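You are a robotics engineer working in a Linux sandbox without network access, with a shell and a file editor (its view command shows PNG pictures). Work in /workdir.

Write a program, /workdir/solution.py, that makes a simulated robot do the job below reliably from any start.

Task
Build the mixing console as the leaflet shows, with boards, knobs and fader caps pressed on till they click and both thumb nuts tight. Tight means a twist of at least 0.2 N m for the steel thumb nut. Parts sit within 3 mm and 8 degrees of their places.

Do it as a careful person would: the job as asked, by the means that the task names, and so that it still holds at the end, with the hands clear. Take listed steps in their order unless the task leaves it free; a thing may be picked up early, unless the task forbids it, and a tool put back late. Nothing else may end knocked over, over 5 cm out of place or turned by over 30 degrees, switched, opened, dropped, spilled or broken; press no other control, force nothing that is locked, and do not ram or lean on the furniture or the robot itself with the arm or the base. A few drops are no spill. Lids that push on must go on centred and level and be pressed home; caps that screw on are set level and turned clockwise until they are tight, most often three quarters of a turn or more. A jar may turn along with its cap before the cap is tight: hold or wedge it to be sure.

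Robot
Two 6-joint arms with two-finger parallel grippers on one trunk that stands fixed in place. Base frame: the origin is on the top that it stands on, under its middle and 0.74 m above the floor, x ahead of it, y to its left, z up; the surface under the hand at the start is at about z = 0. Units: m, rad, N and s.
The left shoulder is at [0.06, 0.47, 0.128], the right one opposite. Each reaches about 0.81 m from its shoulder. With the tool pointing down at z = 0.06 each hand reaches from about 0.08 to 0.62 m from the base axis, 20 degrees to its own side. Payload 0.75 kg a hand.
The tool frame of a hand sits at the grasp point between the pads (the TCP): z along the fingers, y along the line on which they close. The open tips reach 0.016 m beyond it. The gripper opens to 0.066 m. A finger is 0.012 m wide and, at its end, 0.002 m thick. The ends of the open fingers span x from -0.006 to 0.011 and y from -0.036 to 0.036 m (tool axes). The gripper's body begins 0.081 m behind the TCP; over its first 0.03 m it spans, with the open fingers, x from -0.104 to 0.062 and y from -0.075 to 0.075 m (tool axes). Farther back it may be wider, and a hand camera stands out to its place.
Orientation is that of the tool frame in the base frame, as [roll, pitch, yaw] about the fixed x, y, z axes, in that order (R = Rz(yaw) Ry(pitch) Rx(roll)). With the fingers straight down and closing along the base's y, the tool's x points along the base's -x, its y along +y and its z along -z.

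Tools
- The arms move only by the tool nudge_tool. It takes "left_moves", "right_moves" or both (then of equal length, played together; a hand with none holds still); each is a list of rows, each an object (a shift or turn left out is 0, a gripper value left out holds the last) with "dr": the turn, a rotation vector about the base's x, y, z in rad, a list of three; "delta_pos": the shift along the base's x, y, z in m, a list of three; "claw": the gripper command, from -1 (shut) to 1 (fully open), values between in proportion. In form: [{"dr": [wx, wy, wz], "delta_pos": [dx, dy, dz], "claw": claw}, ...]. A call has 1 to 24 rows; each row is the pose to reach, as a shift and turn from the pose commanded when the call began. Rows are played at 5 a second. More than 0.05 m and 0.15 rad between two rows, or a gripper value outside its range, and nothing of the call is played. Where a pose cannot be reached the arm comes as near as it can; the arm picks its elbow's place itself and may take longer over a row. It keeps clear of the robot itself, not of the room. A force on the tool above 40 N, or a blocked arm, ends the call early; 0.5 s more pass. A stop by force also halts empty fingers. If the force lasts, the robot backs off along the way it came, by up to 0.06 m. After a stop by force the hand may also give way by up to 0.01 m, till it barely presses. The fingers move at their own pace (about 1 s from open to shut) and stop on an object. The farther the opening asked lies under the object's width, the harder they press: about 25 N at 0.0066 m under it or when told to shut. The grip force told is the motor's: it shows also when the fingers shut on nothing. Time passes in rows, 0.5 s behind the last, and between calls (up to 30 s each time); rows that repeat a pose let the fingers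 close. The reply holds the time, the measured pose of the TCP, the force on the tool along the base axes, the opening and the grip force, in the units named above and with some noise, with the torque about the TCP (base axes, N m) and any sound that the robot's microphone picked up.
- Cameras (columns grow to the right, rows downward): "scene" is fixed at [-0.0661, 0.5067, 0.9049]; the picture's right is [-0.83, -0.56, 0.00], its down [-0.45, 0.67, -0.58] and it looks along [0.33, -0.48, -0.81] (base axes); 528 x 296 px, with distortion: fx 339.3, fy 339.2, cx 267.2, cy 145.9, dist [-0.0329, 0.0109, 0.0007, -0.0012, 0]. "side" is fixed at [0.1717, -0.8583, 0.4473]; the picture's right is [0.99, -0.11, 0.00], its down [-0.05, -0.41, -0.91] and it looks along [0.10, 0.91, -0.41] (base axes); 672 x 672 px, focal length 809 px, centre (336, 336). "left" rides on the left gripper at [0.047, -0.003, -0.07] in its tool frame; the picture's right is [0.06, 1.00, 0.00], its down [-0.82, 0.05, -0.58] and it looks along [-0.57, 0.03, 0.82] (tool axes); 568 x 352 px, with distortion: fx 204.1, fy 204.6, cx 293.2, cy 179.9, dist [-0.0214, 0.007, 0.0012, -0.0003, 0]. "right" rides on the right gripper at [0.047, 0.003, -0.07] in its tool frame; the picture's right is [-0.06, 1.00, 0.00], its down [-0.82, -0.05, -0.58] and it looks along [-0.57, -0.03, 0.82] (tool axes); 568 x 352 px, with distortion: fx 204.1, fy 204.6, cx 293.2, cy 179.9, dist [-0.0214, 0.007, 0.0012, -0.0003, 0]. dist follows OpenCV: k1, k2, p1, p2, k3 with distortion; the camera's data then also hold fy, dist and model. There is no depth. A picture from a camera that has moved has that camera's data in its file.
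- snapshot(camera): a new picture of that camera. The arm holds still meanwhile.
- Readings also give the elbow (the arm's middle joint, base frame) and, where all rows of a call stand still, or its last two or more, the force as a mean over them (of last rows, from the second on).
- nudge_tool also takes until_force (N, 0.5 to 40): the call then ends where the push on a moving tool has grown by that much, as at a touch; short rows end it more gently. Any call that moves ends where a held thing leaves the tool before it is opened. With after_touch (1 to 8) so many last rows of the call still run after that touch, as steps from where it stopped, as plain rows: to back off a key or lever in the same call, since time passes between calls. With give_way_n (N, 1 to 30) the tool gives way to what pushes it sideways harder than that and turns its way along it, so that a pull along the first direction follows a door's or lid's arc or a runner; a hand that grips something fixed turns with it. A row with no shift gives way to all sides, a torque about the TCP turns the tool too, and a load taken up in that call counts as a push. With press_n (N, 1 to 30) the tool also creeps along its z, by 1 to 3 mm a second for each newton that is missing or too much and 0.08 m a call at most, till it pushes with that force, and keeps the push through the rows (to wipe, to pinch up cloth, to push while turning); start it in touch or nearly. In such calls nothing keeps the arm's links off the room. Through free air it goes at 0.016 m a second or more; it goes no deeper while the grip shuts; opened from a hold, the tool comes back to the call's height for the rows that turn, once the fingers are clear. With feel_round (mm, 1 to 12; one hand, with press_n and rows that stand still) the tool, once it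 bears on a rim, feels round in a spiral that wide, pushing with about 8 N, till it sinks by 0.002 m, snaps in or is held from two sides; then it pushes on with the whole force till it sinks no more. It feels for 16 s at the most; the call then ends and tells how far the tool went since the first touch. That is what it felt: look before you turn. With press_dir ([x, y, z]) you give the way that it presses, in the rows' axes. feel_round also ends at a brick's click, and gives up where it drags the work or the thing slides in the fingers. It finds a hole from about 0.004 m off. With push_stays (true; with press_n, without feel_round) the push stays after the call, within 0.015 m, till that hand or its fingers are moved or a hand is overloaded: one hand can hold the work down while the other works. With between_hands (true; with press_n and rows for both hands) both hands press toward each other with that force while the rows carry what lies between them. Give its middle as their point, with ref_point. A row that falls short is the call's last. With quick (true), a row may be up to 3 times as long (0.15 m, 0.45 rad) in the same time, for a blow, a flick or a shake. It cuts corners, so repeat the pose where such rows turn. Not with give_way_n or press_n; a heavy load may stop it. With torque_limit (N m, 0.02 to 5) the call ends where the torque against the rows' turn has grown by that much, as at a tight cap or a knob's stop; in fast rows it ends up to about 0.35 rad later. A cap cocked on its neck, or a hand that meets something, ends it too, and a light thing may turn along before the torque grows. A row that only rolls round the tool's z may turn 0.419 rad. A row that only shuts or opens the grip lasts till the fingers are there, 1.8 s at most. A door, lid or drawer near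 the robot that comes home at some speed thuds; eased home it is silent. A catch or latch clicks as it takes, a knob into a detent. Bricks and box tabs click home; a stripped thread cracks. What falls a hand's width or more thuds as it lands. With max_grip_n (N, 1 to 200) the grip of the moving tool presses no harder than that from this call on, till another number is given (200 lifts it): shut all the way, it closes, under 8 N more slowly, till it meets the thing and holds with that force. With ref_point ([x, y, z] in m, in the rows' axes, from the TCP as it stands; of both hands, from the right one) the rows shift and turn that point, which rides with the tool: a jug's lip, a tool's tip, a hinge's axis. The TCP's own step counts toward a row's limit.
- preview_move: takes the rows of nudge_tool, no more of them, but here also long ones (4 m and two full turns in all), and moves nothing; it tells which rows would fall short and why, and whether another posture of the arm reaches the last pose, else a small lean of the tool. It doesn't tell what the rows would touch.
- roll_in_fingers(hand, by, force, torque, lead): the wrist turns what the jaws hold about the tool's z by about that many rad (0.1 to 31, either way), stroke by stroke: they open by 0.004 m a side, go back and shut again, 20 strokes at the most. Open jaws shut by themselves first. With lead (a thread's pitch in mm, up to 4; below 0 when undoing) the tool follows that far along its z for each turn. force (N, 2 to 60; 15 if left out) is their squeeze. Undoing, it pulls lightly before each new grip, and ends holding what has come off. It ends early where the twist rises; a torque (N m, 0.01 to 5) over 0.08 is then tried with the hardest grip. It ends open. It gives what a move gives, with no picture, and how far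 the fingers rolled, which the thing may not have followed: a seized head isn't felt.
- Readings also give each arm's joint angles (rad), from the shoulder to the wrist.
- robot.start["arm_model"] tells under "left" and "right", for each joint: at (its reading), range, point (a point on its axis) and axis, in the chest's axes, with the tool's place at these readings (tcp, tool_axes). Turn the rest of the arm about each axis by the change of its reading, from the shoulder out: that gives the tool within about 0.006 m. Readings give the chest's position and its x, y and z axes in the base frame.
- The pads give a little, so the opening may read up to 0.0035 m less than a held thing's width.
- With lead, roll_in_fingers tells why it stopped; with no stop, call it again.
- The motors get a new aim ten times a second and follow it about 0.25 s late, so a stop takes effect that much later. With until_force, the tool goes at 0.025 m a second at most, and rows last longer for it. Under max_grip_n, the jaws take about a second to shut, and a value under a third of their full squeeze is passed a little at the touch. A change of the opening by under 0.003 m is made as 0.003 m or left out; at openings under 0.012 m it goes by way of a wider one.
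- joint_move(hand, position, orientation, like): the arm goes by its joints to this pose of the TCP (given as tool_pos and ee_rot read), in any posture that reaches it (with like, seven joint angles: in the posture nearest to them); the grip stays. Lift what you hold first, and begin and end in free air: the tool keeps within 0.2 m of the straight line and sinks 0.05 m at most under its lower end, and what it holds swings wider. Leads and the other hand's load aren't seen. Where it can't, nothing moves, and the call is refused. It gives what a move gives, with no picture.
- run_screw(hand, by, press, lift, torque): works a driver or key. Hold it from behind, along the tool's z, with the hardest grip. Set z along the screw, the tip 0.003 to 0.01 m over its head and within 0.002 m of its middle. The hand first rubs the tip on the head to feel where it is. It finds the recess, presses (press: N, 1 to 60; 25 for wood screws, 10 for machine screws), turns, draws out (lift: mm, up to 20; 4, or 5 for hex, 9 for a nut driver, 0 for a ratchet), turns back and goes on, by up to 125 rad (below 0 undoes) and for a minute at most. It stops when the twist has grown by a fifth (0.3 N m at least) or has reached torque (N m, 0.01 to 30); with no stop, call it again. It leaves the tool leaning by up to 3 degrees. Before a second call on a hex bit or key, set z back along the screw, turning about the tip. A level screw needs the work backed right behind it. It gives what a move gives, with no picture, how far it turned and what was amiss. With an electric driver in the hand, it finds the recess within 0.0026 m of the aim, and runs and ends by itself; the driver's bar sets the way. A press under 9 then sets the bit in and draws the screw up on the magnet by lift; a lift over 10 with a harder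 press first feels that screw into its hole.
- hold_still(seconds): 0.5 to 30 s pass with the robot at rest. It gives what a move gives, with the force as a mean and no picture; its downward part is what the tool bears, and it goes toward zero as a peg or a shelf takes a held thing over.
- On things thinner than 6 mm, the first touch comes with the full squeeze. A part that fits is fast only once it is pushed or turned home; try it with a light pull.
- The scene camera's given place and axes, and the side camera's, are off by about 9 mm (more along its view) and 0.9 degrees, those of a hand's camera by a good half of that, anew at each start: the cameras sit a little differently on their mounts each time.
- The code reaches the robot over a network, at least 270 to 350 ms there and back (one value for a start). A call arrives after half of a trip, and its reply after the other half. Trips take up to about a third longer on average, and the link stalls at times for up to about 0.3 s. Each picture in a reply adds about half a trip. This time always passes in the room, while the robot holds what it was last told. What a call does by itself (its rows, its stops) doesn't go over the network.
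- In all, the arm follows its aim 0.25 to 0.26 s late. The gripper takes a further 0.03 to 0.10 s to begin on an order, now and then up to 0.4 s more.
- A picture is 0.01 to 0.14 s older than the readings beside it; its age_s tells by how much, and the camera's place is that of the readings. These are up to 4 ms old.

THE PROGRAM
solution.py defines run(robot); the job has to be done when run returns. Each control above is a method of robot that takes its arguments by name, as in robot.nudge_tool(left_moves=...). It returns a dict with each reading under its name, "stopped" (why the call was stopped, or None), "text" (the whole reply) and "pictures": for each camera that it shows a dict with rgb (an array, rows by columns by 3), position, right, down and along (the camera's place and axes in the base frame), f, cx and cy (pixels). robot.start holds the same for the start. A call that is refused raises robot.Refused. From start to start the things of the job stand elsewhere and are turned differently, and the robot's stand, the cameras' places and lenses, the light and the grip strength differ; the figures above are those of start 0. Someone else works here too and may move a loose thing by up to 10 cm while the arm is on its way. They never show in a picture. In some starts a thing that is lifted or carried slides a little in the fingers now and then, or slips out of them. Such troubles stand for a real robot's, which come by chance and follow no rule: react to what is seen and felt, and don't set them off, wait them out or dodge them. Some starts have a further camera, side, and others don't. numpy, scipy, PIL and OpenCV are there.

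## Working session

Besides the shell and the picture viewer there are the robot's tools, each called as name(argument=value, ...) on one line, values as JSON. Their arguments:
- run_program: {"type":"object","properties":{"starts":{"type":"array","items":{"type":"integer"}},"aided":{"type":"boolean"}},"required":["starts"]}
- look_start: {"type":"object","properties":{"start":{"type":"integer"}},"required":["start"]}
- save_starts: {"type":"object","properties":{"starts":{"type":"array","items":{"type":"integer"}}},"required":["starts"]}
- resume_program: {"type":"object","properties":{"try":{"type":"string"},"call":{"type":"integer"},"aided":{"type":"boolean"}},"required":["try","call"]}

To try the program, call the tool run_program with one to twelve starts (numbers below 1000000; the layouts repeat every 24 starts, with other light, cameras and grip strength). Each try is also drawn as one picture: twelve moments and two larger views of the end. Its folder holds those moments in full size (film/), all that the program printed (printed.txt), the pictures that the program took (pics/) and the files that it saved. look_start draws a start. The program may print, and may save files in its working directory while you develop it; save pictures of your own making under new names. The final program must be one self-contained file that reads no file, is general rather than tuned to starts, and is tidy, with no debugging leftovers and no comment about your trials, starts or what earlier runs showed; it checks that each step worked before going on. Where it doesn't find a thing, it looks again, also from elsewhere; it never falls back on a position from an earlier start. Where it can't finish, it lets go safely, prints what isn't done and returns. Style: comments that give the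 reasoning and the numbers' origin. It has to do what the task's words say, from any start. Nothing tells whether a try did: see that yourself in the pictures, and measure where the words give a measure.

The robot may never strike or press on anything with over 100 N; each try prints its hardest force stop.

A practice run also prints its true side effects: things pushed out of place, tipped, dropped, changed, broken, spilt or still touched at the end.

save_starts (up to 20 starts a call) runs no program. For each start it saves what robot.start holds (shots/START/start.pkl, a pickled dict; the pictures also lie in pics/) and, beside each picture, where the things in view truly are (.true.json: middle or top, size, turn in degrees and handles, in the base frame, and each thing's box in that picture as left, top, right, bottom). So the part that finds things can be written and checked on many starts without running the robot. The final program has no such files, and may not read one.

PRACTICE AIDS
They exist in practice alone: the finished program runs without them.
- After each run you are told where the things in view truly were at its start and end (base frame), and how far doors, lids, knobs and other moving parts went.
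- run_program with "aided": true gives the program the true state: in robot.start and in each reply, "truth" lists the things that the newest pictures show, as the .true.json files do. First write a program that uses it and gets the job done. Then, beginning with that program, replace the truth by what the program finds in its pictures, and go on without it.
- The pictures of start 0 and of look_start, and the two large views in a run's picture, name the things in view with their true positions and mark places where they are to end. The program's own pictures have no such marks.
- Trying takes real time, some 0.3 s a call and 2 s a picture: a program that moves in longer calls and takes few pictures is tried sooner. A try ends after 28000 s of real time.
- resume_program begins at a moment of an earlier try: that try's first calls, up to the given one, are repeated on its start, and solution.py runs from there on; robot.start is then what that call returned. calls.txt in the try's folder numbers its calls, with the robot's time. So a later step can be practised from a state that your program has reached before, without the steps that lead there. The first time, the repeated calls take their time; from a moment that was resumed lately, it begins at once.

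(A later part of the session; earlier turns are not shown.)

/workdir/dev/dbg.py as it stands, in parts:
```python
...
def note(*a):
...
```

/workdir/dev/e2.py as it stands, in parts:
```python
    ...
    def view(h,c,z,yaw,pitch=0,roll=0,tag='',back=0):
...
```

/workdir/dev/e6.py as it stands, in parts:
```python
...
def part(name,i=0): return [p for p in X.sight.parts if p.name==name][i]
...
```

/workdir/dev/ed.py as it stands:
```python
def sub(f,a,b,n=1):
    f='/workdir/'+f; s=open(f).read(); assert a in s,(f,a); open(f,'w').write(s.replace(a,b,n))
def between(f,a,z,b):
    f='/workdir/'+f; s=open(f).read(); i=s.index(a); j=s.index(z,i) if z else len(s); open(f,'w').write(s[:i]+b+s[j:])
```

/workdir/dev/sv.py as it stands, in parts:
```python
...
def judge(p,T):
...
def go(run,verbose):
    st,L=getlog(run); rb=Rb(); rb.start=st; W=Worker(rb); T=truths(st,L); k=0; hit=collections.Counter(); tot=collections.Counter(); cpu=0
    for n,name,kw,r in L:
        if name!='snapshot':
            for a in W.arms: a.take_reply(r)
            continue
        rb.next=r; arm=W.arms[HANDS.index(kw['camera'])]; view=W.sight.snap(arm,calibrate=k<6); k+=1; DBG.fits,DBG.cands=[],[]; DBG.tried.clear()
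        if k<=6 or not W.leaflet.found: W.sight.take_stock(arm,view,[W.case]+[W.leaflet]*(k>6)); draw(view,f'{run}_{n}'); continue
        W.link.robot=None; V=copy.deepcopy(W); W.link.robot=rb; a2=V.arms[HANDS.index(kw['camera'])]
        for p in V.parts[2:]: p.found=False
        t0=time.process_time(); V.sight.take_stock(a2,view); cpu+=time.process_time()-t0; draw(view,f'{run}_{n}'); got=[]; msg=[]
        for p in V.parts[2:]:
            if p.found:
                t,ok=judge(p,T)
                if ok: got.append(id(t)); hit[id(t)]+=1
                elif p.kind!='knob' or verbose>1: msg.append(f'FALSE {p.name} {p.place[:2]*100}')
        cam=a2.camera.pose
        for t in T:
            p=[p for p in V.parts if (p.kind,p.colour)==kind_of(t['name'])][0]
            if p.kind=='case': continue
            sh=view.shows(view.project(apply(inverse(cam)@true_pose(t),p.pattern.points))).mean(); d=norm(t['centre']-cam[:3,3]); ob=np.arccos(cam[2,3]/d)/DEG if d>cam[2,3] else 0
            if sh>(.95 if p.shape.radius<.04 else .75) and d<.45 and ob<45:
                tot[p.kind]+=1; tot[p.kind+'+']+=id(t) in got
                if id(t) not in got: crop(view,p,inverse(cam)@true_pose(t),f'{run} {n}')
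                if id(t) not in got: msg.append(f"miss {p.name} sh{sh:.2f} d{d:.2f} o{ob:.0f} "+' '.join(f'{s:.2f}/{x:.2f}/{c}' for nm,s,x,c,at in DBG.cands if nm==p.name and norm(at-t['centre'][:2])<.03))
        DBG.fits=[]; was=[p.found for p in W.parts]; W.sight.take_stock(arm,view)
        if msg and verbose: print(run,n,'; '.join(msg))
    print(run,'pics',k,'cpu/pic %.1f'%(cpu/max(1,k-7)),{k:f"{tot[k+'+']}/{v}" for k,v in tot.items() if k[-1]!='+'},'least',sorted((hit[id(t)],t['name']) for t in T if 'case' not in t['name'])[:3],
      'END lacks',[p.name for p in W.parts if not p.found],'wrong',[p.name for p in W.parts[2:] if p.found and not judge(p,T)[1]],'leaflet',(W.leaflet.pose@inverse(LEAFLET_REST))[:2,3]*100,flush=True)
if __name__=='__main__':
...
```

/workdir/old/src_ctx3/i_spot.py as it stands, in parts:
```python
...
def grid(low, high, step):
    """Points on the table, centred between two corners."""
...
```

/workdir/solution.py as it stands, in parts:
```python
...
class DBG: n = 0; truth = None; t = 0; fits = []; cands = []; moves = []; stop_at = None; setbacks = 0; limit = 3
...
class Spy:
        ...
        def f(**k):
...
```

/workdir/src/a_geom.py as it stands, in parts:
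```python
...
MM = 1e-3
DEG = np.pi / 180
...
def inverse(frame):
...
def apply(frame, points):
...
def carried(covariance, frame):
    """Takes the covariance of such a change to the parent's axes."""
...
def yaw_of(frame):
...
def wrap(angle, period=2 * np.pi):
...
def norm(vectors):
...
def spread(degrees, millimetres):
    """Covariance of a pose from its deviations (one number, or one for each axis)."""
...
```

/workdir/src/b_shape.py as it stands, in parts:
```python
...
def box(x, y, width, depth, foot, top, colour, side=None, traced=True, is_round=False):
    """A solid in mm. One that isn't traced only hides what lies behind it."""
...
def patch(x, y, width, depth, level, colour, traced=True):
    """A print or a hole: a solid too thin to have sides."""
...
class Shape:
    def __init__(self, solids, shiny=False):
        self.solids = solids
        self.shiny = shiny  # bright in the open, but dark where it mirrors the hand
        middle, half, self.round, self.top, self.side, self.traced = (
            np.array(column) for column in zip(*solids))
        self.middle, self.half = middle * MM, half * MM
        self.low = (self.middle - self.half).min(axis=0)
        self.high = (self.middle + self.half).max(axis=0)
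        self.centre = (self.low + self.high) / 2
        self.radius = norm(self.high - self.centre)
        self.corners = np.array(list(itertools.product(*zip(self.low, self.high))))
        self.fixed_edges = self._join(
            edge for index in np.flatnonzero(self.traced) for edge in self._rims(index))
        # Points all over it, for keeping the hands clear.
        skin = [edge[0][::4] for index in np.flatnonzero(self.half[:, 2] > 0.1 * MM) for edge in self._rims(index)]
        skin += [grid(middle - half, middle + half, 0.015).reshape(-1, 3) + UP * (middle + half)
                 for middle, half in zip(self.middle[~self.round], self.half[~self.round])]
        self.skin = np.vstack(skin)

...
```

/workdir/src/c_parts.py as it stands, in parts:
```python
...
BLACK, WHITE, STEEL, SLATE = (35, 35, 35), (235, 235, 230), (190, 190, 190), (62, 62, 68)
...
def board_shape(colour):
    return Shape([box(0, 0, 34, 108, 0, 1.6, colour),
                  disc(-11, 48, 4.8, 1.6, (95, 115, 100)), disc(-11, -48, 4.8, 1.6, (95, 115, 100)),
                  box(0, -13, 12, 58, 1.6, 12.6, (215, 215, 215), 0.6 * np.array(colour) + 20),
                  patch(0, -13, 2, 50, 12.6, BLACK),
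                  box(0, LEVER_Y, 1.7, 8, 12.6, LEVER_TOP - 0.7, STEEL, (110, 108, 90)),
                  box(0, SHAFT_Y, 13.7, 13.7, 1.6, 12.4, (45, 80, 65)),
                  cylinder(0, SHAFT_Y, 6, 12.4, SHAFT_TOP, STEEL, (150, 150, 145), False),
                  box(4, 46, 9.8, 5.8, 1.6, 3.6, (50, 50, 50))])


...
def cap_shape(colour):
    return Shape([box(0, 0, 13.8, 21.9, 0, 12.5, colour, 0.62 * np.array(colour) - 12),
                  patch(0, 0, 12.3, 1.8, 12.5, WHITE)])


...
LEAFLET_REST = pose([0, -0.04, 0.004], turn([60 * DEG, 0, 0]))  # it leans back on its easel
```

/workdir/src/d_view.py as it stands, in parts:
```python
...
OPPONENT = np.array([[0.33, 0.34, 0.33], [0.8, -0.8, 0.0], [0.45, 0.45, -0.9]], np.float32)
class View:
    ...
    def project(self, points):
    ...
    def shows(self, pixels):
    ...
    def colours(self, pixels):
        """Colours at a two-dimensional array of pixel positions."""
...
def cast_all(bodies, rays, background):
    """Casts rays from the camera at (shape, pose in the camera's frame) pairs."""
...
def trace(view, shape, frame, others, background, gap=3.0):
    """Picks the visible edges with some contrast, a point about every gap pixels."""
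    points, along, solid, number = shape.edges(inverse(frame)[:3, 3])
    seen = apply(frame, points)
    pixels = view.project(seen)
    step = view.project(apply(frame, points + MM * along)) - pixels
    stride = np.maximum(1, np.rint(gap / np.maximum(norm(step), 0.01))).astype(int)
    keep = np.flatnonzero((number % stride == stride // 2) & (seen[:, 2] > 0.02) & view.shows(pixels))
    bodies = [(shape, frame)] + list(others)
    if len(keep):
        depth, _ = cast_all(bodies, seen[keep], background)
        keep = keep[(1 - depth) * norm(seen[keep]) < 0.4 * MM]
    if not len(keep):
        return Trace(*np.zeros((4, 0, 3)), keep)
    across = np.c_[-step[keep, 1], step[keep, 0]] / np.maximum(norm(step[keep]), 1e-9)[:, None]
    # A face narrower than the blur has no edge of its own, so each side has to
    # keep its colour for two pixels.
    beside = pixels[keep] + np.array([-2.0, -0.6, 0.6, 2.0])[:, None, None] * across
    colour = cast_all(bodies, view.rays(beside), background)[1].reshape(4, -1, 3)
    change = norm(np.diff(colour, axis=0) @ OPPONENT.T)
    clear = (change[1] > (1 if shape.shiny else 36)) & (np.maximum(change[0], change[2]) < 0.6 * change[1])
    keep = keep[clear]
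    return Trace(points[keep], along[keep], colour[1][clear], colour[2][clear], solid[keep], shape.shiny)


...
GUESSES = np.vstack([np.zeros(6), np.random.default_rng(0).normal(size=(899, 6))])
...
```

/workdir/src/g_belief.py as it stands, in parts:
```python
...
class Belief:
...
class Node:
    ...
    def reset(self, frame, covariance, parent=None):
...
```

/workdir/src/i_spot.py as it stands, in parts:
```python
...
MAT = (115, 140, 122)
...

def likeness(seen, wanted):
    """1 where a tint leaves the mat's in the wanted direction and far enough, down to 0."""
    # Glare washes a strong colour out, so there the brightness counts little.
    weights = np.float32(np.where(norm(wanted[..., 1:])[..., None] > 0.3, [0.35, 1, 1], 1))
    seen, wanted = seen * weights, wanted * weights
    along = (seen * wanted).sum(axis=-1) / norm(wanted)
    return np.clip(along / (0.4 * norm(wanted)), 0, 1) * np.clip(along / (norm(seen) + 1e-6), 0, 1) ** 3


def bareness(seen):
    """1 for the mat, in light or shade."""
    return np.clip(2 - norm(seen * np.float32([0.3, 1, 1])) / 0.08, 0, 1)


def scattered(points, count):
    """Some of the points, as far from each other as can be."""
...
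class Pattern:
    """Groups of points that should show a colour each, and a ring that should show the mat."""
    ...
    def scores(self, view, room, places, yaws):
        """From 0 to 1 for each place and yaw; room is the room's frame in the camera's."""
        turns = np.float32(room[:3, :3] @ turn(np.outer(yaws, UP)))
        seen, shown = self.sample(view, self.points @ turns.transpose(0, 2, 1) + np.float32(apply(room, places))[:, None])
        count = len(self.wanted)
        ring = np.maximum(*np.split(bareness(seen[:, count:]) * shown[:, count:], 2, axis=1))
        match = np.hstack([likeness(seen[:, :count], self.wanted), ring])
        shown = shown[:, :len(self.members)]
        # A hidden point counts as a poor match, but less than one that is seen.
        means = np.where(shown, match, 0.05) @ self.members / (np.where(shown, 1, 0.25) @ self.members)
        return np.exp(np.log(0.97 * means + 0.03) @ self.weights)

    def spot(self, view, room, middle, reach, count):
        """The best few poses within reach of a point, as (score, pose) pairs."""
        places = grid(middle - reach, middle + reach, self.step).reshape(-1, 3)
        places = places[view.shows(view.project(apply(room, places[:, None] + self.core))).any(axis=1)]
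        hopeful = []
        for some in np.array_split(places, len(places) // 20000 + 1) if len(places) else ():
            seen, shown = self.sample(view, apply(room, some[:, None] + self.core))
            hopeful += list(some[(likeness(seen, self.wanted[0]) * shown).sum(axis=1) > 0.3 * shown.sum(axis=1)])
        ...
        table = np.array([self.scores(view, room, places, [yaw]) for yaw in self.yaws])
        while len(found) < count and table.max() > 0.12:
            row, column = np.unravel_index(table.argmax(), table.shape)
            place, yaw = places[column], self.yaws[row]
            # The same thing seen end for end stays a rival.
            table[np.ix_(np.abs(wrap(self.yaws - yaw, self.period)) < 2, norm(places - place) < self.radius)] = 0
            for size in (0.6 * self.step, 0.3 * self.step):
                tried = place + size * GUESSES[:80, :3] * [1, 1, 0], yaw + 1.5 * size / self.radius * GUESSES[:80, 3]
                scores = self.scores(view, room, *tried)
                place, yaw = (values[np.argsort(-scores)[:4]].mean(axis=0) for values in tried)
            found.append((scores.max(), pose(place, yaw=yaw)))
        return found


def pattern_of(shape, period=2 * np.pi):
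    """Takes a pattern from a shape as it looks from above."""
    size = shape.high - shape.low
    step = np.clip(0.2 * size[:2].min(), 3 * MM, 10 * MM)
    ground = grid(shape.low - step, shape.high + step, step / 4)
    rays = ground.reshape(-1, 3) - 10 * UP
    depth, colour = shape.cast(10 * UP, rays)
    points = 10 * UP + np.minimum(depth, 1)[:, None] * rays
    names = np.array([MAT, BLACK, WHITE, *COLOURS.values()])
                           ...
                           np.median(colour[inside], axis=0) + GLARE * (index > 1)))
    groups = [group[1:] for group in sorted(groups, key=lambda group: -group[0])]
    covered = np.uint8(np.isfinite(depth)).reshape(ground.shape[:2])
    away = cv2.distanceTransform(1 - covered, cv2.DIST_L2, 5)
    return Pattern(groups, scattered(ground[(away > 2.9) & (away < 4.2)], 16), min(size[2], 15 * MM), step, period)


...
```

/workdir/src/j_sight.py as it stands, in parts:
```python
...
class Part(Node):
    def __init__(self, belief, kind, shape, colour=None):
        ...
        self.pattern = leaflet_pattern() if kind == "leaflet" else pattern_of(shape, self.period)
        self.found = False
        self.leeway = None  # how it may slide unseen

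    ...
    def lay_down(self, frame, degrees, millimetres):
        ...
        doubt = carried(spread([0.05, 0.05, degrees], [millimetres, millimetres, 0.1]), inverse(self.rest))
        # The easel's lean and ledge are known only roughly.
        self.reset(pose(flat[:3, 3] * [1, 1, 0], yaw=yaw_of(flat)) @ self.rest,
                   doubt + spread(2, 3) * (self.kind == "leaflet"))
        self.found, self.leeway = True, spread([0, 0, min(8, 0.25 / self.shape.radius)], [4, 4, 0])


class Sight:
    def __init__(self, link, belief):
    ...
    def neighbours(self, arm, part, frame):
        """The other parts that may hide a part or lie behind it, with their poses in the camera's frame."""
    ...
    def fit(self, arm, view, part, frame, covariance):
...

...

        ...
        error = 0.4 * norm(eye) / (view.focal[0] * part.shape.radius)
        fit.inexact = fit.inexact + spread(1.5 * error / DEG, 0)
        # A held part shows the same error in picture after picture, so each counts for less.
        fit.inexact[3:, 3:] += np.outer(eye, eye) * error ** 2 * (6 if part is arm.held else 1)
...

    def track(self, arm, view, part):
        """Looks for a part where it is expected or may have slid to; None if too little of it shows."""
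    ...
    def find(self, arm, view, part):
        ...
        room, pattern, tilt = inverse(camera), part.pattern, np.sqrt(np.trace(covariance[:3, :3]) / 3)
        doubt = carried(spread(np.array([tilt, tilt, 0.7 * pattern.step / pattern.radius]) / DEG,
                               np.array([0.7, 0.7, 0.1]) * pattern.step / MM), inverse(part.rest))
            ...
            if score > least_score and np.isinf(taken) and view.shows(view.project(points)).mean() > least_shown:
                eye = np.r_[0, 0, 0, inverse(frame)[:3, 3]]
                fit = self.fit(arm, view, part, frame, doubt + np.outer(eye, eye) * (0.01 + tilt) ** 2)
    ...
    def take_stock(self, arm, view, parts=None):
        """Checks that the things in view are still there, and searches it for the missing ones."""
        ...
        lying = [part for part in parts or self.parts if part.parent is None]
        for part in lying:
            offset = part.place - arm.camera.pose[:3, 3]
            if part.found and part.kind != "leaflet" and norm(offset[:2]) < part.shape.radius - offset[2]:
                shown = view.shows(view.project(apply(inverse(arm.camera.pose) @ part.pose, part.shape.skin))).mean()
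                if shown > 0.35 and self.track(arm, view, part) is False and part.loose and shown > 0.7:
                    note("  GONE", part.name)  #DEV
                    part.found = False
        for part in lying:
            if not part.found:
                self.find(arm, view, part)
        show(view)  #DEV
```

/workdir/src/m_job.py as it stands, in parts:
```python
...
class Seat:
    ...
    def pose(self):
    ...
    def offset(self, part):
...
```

View /workdir/v/a.png

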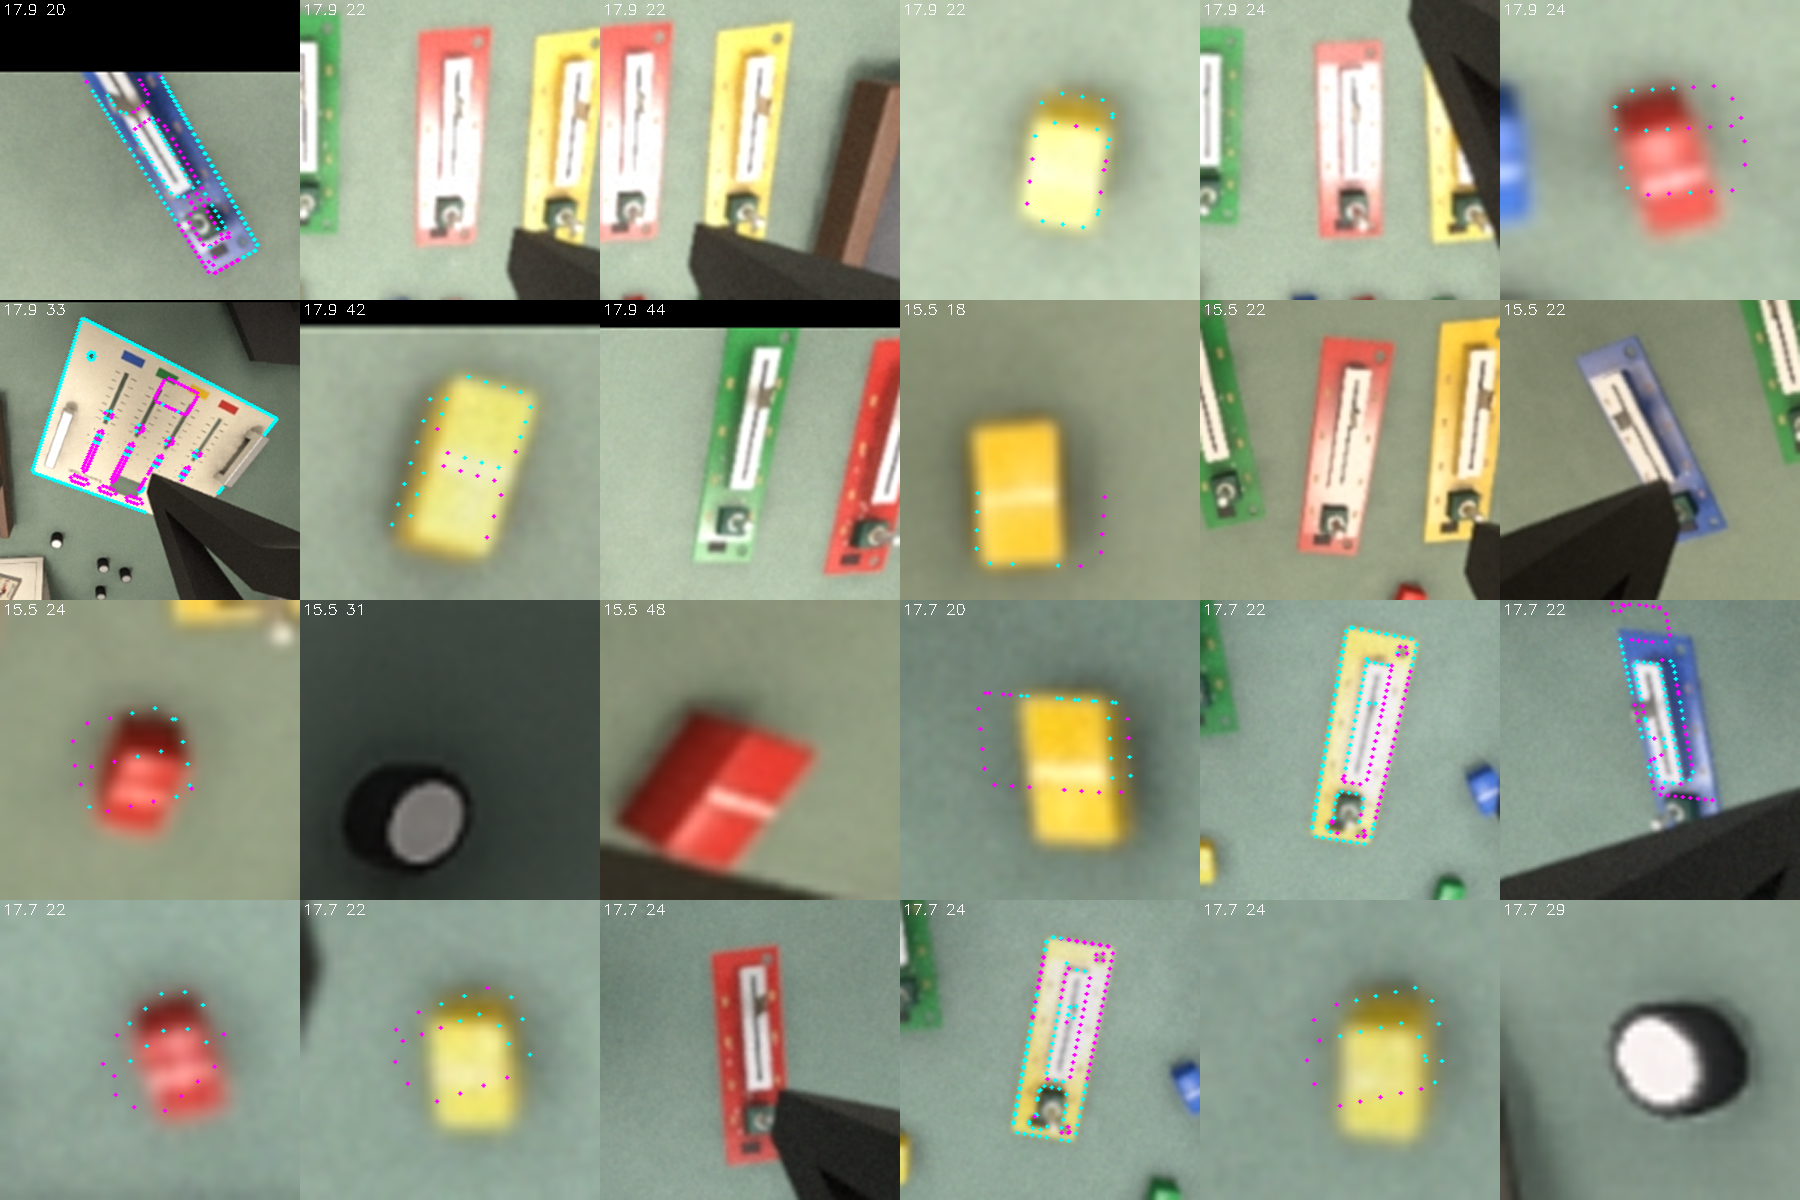

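```bash
cd /workdir; cp -r src old/src_ctx5; cd dev; python3 - <<'E'
from ed import *
# gloss
sub('src/b_shape.py','''    def __init__(self, solids, shiny=False):
        self.solids = solids
''','''    def __init__(self, solids, shiny=False, gloss=None):
        self.solids = solids
        self.gloss = gloss  # the colour that the lamp's glare washes out
''')
sub('src/c_parts.py','box(4, 46, 9.8, 5.8, 1.6, 3.6, (50, 50, 50))])','box(4, 46, 9.8, 5.8, 1.6, 3.6, (50, 50, 50))], gloss=colour)')
sub('src/c_parts.py','patch(0, 0, 12.3, 1.8, 12.5, WHITE)])','patch(0, 0, 12.3, 1.8, 12.5, WHITE)], gloss=colour)')
sub('src/d_view.py','''    change = norm(np.diff(colour, axis=0) @ OPPONENT.T)
''','''    if shape.gloss is not None:
        glare = np.clip((view.colours(beside[[0, 0, 3, 3]]).min(axis=2) - 100) / 130, 0, 0.9)
        colour += (glare * (colour == shape.gloss).all(axis=2))[..., None] * (245 - colour)
    change = norm(np.diff(colour, axis=0) @ OPPONENT.T)
''')
# pattern
between('src/i_spot.py','def likeness(','def bareness(','''def is_strong(tints):
    return norm(tints[..., 1:]) > 0.3


def likeness(seen, wanted):
    """1 where a tint leaves the mat's in the wanted direction and far enough, down to 0."""
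    # Glare washes a strong colour out, so there the brightness counts little.
    weights = np.float32(np.where(is_strong(wanted)[..., None], [0.25, 1, 1], 1))
    seen, wanted = seen * weights, wanted * weights
    along = (seen * wanted).sum(axis=-1) / norm(wanted)
    return np.clip(along / (0.4 * norm(wanted)), 0, 1) * np.clip(along / (norm(seen) + 1e-6), 0, 1) ** 3


''')
sub('src/i_spot.py','''        ring = np.maximum(*np.split(bareness(seen[:, count:]) * shown[:, count:], 2, axis=1))
''','''        ring = bareness(seen[:, count:])
        if is_strong(self.wanted[0]):  # more of its own colour: it is the corner of something larger
            ring = ring - 0.7 * likeness(seen[:, count:], self.wanted[0]) ** 2
        ring = np.maximum(*np.split(ring * shown[:, count:], 2, axis=1))
''')
sub('src/i_spot.py','np.log(0.97 * means + 0.03)','np.log(np.maximum(0.97 * means, 0) + 0.03)')
between('src/i_spot.py','        while len(found) < count','def pattern_of','''        while len(found) < count and table.max() > 0.12:
            row, column = np.unravel_index(table.argmax(), table.shape)
            near = norm(places - places[column]) < self.radius
            alike = np.abs(wrap(self.yaws - self.yaws[row], self.period)) < 2
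            # The same thing seen end for end is a rival.
            for rivals in (table * np.outer(alike, near), table * np.outer(~alike, near)):
                row, column = np.unravel_index(rivals.argmax(), table.shape)
                if rivals.max() > 0.12:
                    found.append(self.refine(view, room, places[column], self.yaws[row]))
            table[:, near] = 0
        return found

    def refine(self, view, room, place, yaw):
        for size in (0.6 * self.step, 0.3 * self.step):
            tried = place + size * GUESSES[:80, :3] * [1, 1, 0], yaw + 1.5 * size / self.radius * GUESSES[:80, 3]
            scores = self.scores(view, room, *tried)
            place, yaw = (values[np.argsort(-scores)[:4]].mean(axis=0) for values in tried)
        return scores.max(), pose(place, yaw=yaw)


''')
sub('src/i_spot.py','''    away = cv2.distanceTransform(1 - covered, cv2.DIST_L2, 5)
    return Pattern(groups, scattered(ground[(away > 2.9) & (away < 4.2)], 16), min(size[2], 15 * MM), step, period)''','''    # The ring keeps 5 mm off at least, as bright colours bleed that far.
    away = cv2.distanceTransform(1 - covered, cv2.DIST_L2, 5) - max(3, 5 * MM / (step / 4))
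    return Pattern(groups, scattered(ground[(away > 0) & (away < 1.3)], 16), min(size[2], 15 * MM), step, period)''')
sub('src/i_spot.py','ground = grid(shape.low - step, shape.high + step, step / 4)','ground = grid(shape.low - 0.012, shape.high + 0.012, step / 4)')
between('src/j_sight.py','        doubt = carried(spread(np.array([tilt','                eye = np.r_[0, 0, 0','''        slip = max(0.7 * pattern.step, 0.1 * pattern.radius)
        doubt = carried(spread(np.array([tilt, tilt, 0.7 * pattern.step / pattern.radius]) / DEG,
                               np.array([slip, slip, 0.1 * pattern.step]) / MM), inverse(part.rest))
        # A cut-off corner of a large thing can look like a small one, so those have to show whole.
        least_shown = np.interp(pattern.radius, (0.04, 0.07, 0.12), (0.93, 0.65, 0.5))
        least_score = np.interp(pattern.radius, (0.02, 0.07), (0.45, 0.25))
        fits = []
        for score, place in pattern.spot(view, room, camera[:3, 3], 1.15 * camera[2, 3], 5):
            frame, points = room @ place @ part.rest, apply(room @ place, pattern.points)
            bodies = [(other.shape, seen) for other, seen in self.neighbours(arm, part, frame)
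                      if other.shape.radius >= part.shape.radius and other.kind != "leaflet"]
            taken = cast_all(bodies, points.mean(axis=0, keepdims=True), MAT)[0][0]
            if score > least_score and np.isinf(taken) and view.shows(view.project(points)).mean() > least_shown:
''')
sub('src/j_sight.py','''        fit.inexact = fit.inexact + spread(1.5 * error / DEG, 0)
''','''        fit.inexact = fit.inexact + spread(1.5 * error / DEG, 0) + part.roughness
''')
sub('src/j_sight.py','''        # The easel's lean and ledge are known only roughly.
        self.reset(pose(flat[:3, 3] * [1, 1, 0], yaw=yaw_of(flat)) @ self.rest,
                   doubt + spread(2, 3) * (self.kind == "leaflet"))
        self.found, self.leeway = True, spread([0, 0, min(8, 0.25 / self.shape.radius)], [4, 4, 0])''','''        self.reset(pose(flat[:3, 3] * [1, 1, 0], yaw=yaw_of(flat)) @ self.rest, doubt + self.roughness)
        # The leaflet's long edge tells little of where its ends are.
        along = 20 if self.kind == "leaflet" else 4
        self.found, self.leeway = True, spread([0, 0, min(8, 0.25 / self.shape.radius)], [along, 4, 0])''')
sub('src/j_sight.py','''        self.found = False
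        self.leeway''','''        self.roughness = spread(2, 3) * (kind == "leaflet")  # of the easel's lean and ledge
        self.found = False
        self.leeway''')
between('src/j_sight.py','            offset = part.place - arm.camera.pose[:3, 3]','        for part in lying:\n            if not part.found','''            offset = part.place - arm.camera.pose[:3, 3]
            if part.found and norm(offset[:2]) < part.shape.radius - offset[2]:
                points = apply(inverse(arm.camera.pose) @ part.pose, part.shape.fixed_edges[0][::5])
                shown = view.shows(view.project(points)).mean()
                # Only a full and steep view can tell that a thing is gone.
                telling = part.loose and shown > 0.7 and norm(offset[:2]) < -0.6 * offset[2]
                if shown > 0.3 and self.track(arm, view, part) is False and telling:
                    note("  GONE", part.name)  #DEV
                    part.found = False
''')
sub('dev/sv.py',"if p.found and not judge(p,T)[1]]","if p.found and not judge(p,T)[1] and p.kind!='knob']")
sub('dev/sv.py',"W.sight.take_stock(arm,view)\n","W.sight.take_stock(arm,view); LF+=[f'{f.share:.2f}/{f.count}:{W.leaflet.place[0]*100:.1f},{W.leaflet.place[1]*100:.1f}' for p,f in DBG.fits if p.kind=='leaflet']\n")
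sub('dev/sv.py',"cpu=0\n","cpu=0; LF=[]\n")
sub('dev/sv.py',"'leaflet',(W.leaflet.pose@inverse(LEAFLET_REST))[:2,3]*100","'\\n leaflet',*LF")
E
time ./svall 1
```

```text
17.7 33 miss plate sh0.86 d0.27 o1 
17.7 35 miss plate sh0.83 d0.28 o16 
17.7 44 FALSE nut [ 43.7 -30.8]
17.7 48 miss blue board sh0.97 d0.40 o44 
17.7 66 FALSE red board [ 25.4 -23.5]
17.7 68 FALSE plate [ 60.9 -12.1]
17.7 76 FALSE nut [ 44.5 -30.8]
17.7 pics 35 cpu/pic 2.5 {meter: 7/7, nut: 11/11, cap: 19/19, board: 14/15, knob: 13/13, plate: 1/3} least [(3, faceplate), (3, green channel board), (3, red channel board)] END lacks [] wrong [] 
 leaflet 1.00/116:44.5,-10.7 1.00/63:44.4,-10.7 1.00/67:44.3,-10.7 1.00/57:44.3,-10.7 1.00/81:44.4,-10.9 1.00/103:44.4,-10.9 0.97/37:44.5,-10.9 1.00/103:44.4,-10.9 1.00/68:44.4,-10.9 0.98/115:44.4,-10.9 1.00/115:44.4,-10.9
17.2 18 FALSE nut [ 45.7 -27.3]
17.2 22 FALSE nut [ 44.7 -27.5]
17.2 31 FALSE plate [54.9  5.6]
17.2 pics 14 cpu/pic 2.6 {meter: 2/2, nut: 4/4, cap: 11/11, board: 6/6, knob: 4/4} least [(0, faceplate), (1, blue channel board), (1, console knob)] END lacks [] wrong [plate, nut] 
 leaflet 1.00/86:43.5,-7.7 0.99/82:43.5,-7.7 0.98/61:43.5,-7.7 1.00/60:43.4,-7.7
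15.5 22 miss red board sh1.00 d0.26 o0 0.30/0.49/194
15.5 31 miss knob sh1.00 d0.28 o19 
15.5 35 miss plate sh0.85 d0.28 o16 
15.5 pics 20 cpu/pic 2.2 {meter: 4/4, nut: 4/4, cap: 9/9, board: 7/8, knob: 4/5, plate: 0/1} least [(1, console knob), (1, faceplate), (2, blue channel board)] END lacks [] wrong [] 
 leaflet 1.00/41:49.2,12.2 1.00/140:49.1,12.0 0.96/98:49.1,11.9 1.00/61:49.1,11.9 1.00/68:49.2,11.9
17.23 28 miss plate sh0.79 d0.26 o0 
17.23 30 miss plate sh0.76 d0.27 o0 
17.23 54 miss plate sh0.77 d0.34 o33 0.41/0.38/360
17.23 57 miss knob sh1.00 d0.34 o33 
17.23 73 miss plate sh0.80 d0.26 o0 
17.23 75 miss plate sh0.76 d0.27 o0 
17.23 pics 33 cpu/pic 2.5 {plate: 0/5, knob: 7/8, board: 10/10, cap: 8/8, meter: 1/1, nut: 2/2} least [(1, faceplate), (1, needle meter), (1, steel thumb nut)] END lacks [] wrong [] 
 leaflet 0.63/157:-7.3,-22.3
17.9 22 FALSE nut [ 48.7 -18.5]; miss red board sh1.00 d0.27 o0 ; miss yellow board sh0.83 d0.28 o17 0.33/0.47/224
17.9 24 miss red board sh1.00 d0.28 o10 
17.9 33 miss plate sh0.86 d0.28 o17 
17.9 44 miss green board sh0.86 d0.29 o7 
17.9 pics 20 cpu/pic 2.3 {board: 6/10, nut: 7/7, cap: 16/16, meter: 4/4, knob: 9/9, plate: 0/1} least [(1, faceplate), (1, red channel board), (1, yellow channel board)] END lacks [] wrong [] 
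 leaflet 1.00/100:46.1,1.3 0.95/64:46.2,1.2 0.90/42:46.1,1.2 1.00/69:46.1,1.2 1.00/75:46.1,1.1 0.98/42:46.1,1.2
real	2m52.264s
user	5m1.279s
sys	0m8.855s
```

View /workdir/v/a.png

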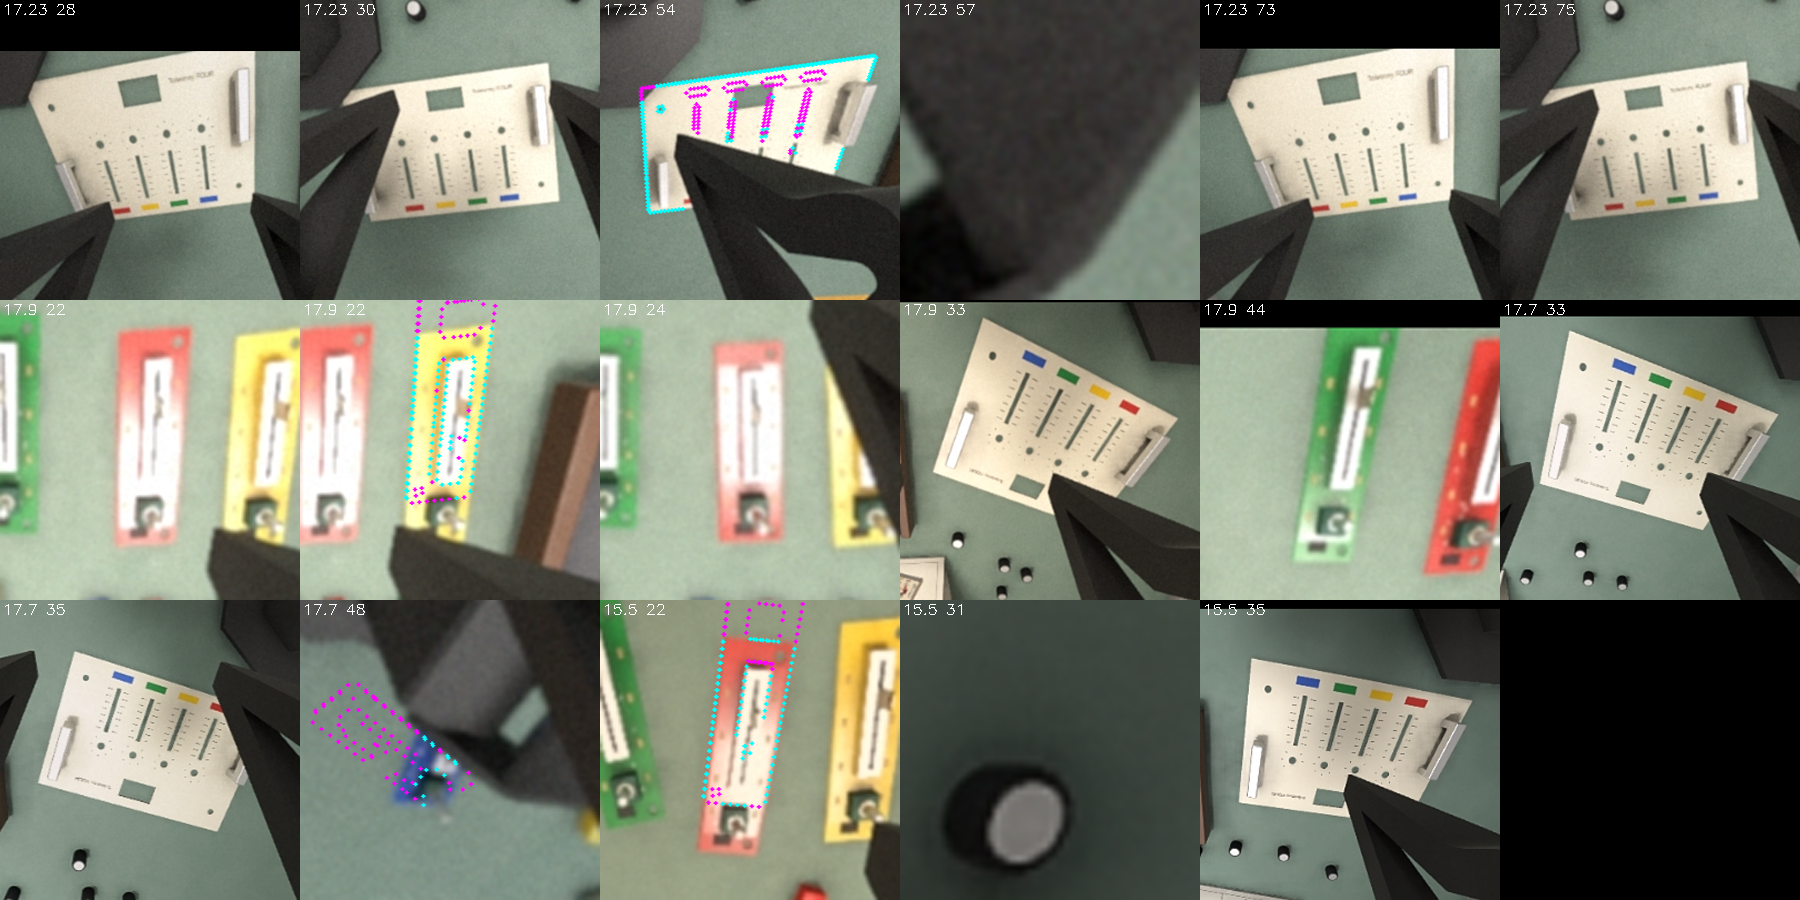

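```bash
cd /workdir/dev; python3 - <<'E'
from ed import *
sub('src/j_sight.py','if other.shape.radius >= part.shape.radius and other.kind != "leaflet"]','if other.shape.radius >= part.shape.radius]')
sub('src/i_spot.py','''    weights = np.float32(np.where(is_strong(wanted)[..., None], [0.25, 1, 1], 1))
''','''    strong = is_strong(wanted)
    weights = np.float32(np.where(strong[..., None], [0.25, 1, 1], 1))
''')
sub('src/i_spot.py','''    return np.clip(along / (0.4 * norm(wanted)), 0, 1) * np.clip(along / (norm(seen) + 1e-6), 0, 1) ** 3
''','''    aligned = np.clip(along / (norm(seen) + 1e-6), 0, 1) ** 3
    return np.clip(along / (0.4 * norm(wanted)), 0, 1) * np.where(strong, aligned ** 2, aligned)
''')
sub('src/i_spot.py','# Glare washes a strong colour out, so there the brightness counts little.','# Glare washes a strong colour out, so there the brightness counts little and the hue much.')
sub('src/i_spot.py','''    groups = [group[1:] for group in sorted(groups, key=lambda group: -group[0])]
''','''    groups.sort(key=lambda group: -group[0])
    groups = [group[1:] for group in groups if group[0] > 0.04 * groups[0][0]]  # a coarse search misses details
''')
from lib import *
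for p in Sight(None,Belief()).parts[:13]: print(p.name,p.pattern.members.sum(0),len(p.pattern.yaws),round(p.pattern.radius,3),end='; ')
E
time ./svall 1 | grep -v leaflet
```

```text
case [29. 13. 11. 10.  9. 16.] 63 0.165; leaflet [27. 15.] 61 0.226; plate [31. 16.] 59 0.154; red board [15.  7. 16.] 36 0.063; yellow board [15.  7. 16.] 36 0.063; green board [15.  7. 16.] 36 0.063; blue board [15.  7. 16.] 36 0.063; meter [11.  7. 16.] 22 0.035; red cap [13. 16.] 12 0.019; yellow cap [13. 16.] 12 0.019; green cap [13. 16.] 12 0.019; blue cap [13. 16.] 12 0.019; nut [10. 16.] 1 0.018; 17.7 24 miss yellow board sh1.00 d0.28 o10 0.46/0.40/167
17.7 48 miss blue board sh0.96 d0.40 o44 
17.7 pics 35 cpu/pic 2.3 {meter: 7/7, nut: 11/11, cap: 19/19, board: 13/15, knob: 13/13, plate: 3/3} least [(2, green channel board), (3, red channel board), (4, console knob)] END lacks [] wrong [] 
17.2 24 miss red board sh1.00 d0.28 o12 0.57/0.45/165 0.57/0.47/147
17.2 pics 14 cpu/pic 2.2 {meter: 2/2, nut: 4/4, cap: 11/11, board: 5/6, knob: 4/4} least [(0, faceplate), (1, blue channel board), (1, console knob)] END lacks [plate] wrong [] 
15.5 22 miss blue board sh0.87 d0.29 o18 0.60/0.56/153 0.45/0.48/175
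15.5 31 miss knob sh1.00 d0.28 o19 
15.5 pics 20 cpu/pic 1.9 {meter: 4/4, nut: 4/4, cap: 9/9, board: 7/8, knob: 4/5, plate: 1/1} least [(1, blue channel board), (1, console knob), (1, green fader cap)] END lacks [] wrong [] 
17.23 57 miss knob sh1.00 d0.34 o33 
17.23 pics 33 cpu/pic 2.1 {plate: 2/2, knob: 7/8, board: 10/10, cap: 8/8, meter: 1/1, nut: 2/2} least [(1, needle meter), (1, steel thumb nut), (2, blue channel board)] END lacks [] wrong [] 
17.9 22 miss red board sh1.00 d0.27 o0 0.52/0.44/171
17.9 44 miss green board sh0.85 d0.29 o7 
17.9 pics 20 cpu/pic 2.0 {nut: 7/7, cap: 17/17, board: 7/9, meter: 3/3, knob: 9/9, plate: 1/1} least [(2, blue channel board), (2, console knob), (2, console knob)] END lacks [] wrong [] 
real	2m28.750s
user	4m15.319s
sys	0m7.287s
```

```bash
cd /workdir; sed -i 's/group\[0\] > 0.04 \* groups/group[0] > 0.02 * groups/' src/i_spot.py; for r in 17.23 15.2 17.9 17.2; do echo == $r; grep -E 'inhand plate|SLID plate|PLAN plate|SAID.*(left the|thud|slid)|SETBACK' runs/0${r%%.*}_start${r##*.}/notes.txt | sed -E 's/ +/ /g' | cut -c1-190 | head -16; done; grep -hE 'SLID (red|yel|gre|blu|knob|nut|meter)' runs/01[57]*/notes.txt | sed -E 's/ +/ /g' | cut -c1-120 | head -30
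```

```text
== 17.23
[55 134s] SETBACK the right arm stopped: stopped in row 5 (right hand): the force on the tool passed its limit at 66 N (the readings are from after the stop); the commanded pose is now the m
[100 229s] SETBACK the right arm stopped: stopped in row 5 (right hand): the force on the tool passed its limit at 56 N (the readings are from after the stop); the commanded pose is now the 
[321 642s] PLAN plate 0.04 right open 24.5 grip 0.0 margin 0.39 0.64 None
[330 661s] SAID stopped in row 7 (right hand): the held thing left the tool; the commanded pose is now the measured one | stops so far: 2, the hardest at 66 N / stopped in row 7 (right hand)
[330 661s] SETBACK the right arm stopped: stopped in row 7 (right hand): the held thing left the tool; the commanded pose is now the measured one
[337 674s] PLAN plate 0.04 right open 24.5 grip 0.0 margin 0.39 0.64 None
[346 689s] inhand plate [ 1.4 -0.4 0.2 0.8 0.1 1. ] [ 0.1 -0.4 3.3] 11.5
[349 696s] SLID plate 0.18 0.96 2713.73 [-22.2 0.2 2.2 -0.1 -5.1 -3.2]
[349 696s] inhand plate [ 1.6 -22.6 -2.1 6. 0.1 2.5] [-5.1 -0.2 3.1] 11.9
[349 696s] SETBACK the console isn't where it was
== 15.2
[73 142s] SETBACK the meter isn't in the fingers as it should be
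[237 440s] PLAN plate 0.05 left open 24.5 grip 0.0 margin 0.47 0.64 None
[250 466s] SLID plate 0.33 0.94 555.13 [ 8. 0.2 0.2 -0.1 3.5 1. ]
[250 466s] SETBACK the console isn't where it was
[303 582s] SETBACK a way is out of the left arm's reach
[303 582s] SETBACK a way is out of the left arm's reach
== 17.9
[223 446s] PLAN plate 0.06 left open 24.5 grip 0.0 margin 0.52 0.64 None
[234 467s] inhand plate [-1.2 -0.7 -0.1 1.2 -0.1 0.1] [0. 0.1 2.5] 11.8
[237 474s] inhand plate [-1.3 -0.6 -0.1 1.1 -0.2 0.1] [-0.1 -0. 0.4] 11.8
[240 479s] inhand plate [-1.4 -0.6 -0.1 1.1 -0.2 0.2] [-0. 0. 0.4] 11.8
[242 482s] inhand plate [-1.4 -0.6 -0.1 1.1 -0.2 0.2] [-0. -0. 0.4] 11.8
[249 493s] inhand plate [-1.5 -0.6 -0.1 1.1 -0.2 0.2] [-0.1 0.1 0.5] 11.8
== 17.2
[182 352s] PLAN plate 0.05 left open 24.5 grip 0.0 margin 0.47 0.64 None
[194 375s] inhand plate [-1.6 -0.2 -0.2 -0.3 -0.3 1.4] [-0.2 0.6 2.9] 11.5
[197 382s] SLID plate 0.58 0.96 235.79 [ 4.8 1.4 0.1 -0.6 2.3 -1.8]
[197 382s] inhand plate [-3.1 -5. -0.3 0.6 -0.6 1.5] [-2.4 0.7 1.8] 11.5
[200 387s] inhand plate [-3.1 -5. -0.2 0.6 -0.6 1.5] [ 0.1 0.1 -0. ] 11.5
[202 389s] inhand plate [-3.1 -5. -0.2 0.6 -0.6 1.5] [ 0. 0. -0.] 11.5
[209 401s] inhand plate [-3.1 -5. -0.2 0.6 -0.6 1.5] [ 0. 0. -0.] 11.5
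[95 184s] SLID meter 0.99 0.99 14.72 [-2.5 0.1 -0. -0. -0.3 -2.2]
[166 312s] SLID yellow board 0.89 0.89 29.48 [ 1.9 -0.6 0.1 0.1 0.3 -3.6]
[297 703s] SLID nut 0.88 0.89 5.15 [ 0.9 0.8 -0. 0.6 2.6 1.9]
[323 886s] SLID nut 0.85 0.87 4.79 [-1.3 1.2 0. -1.4 -2.3 2. ]
[343 956s] SLID nut 0.83 0.94 3.6 [-3.3 3.2 -0.1 1.2 0.3 -3.8]
```

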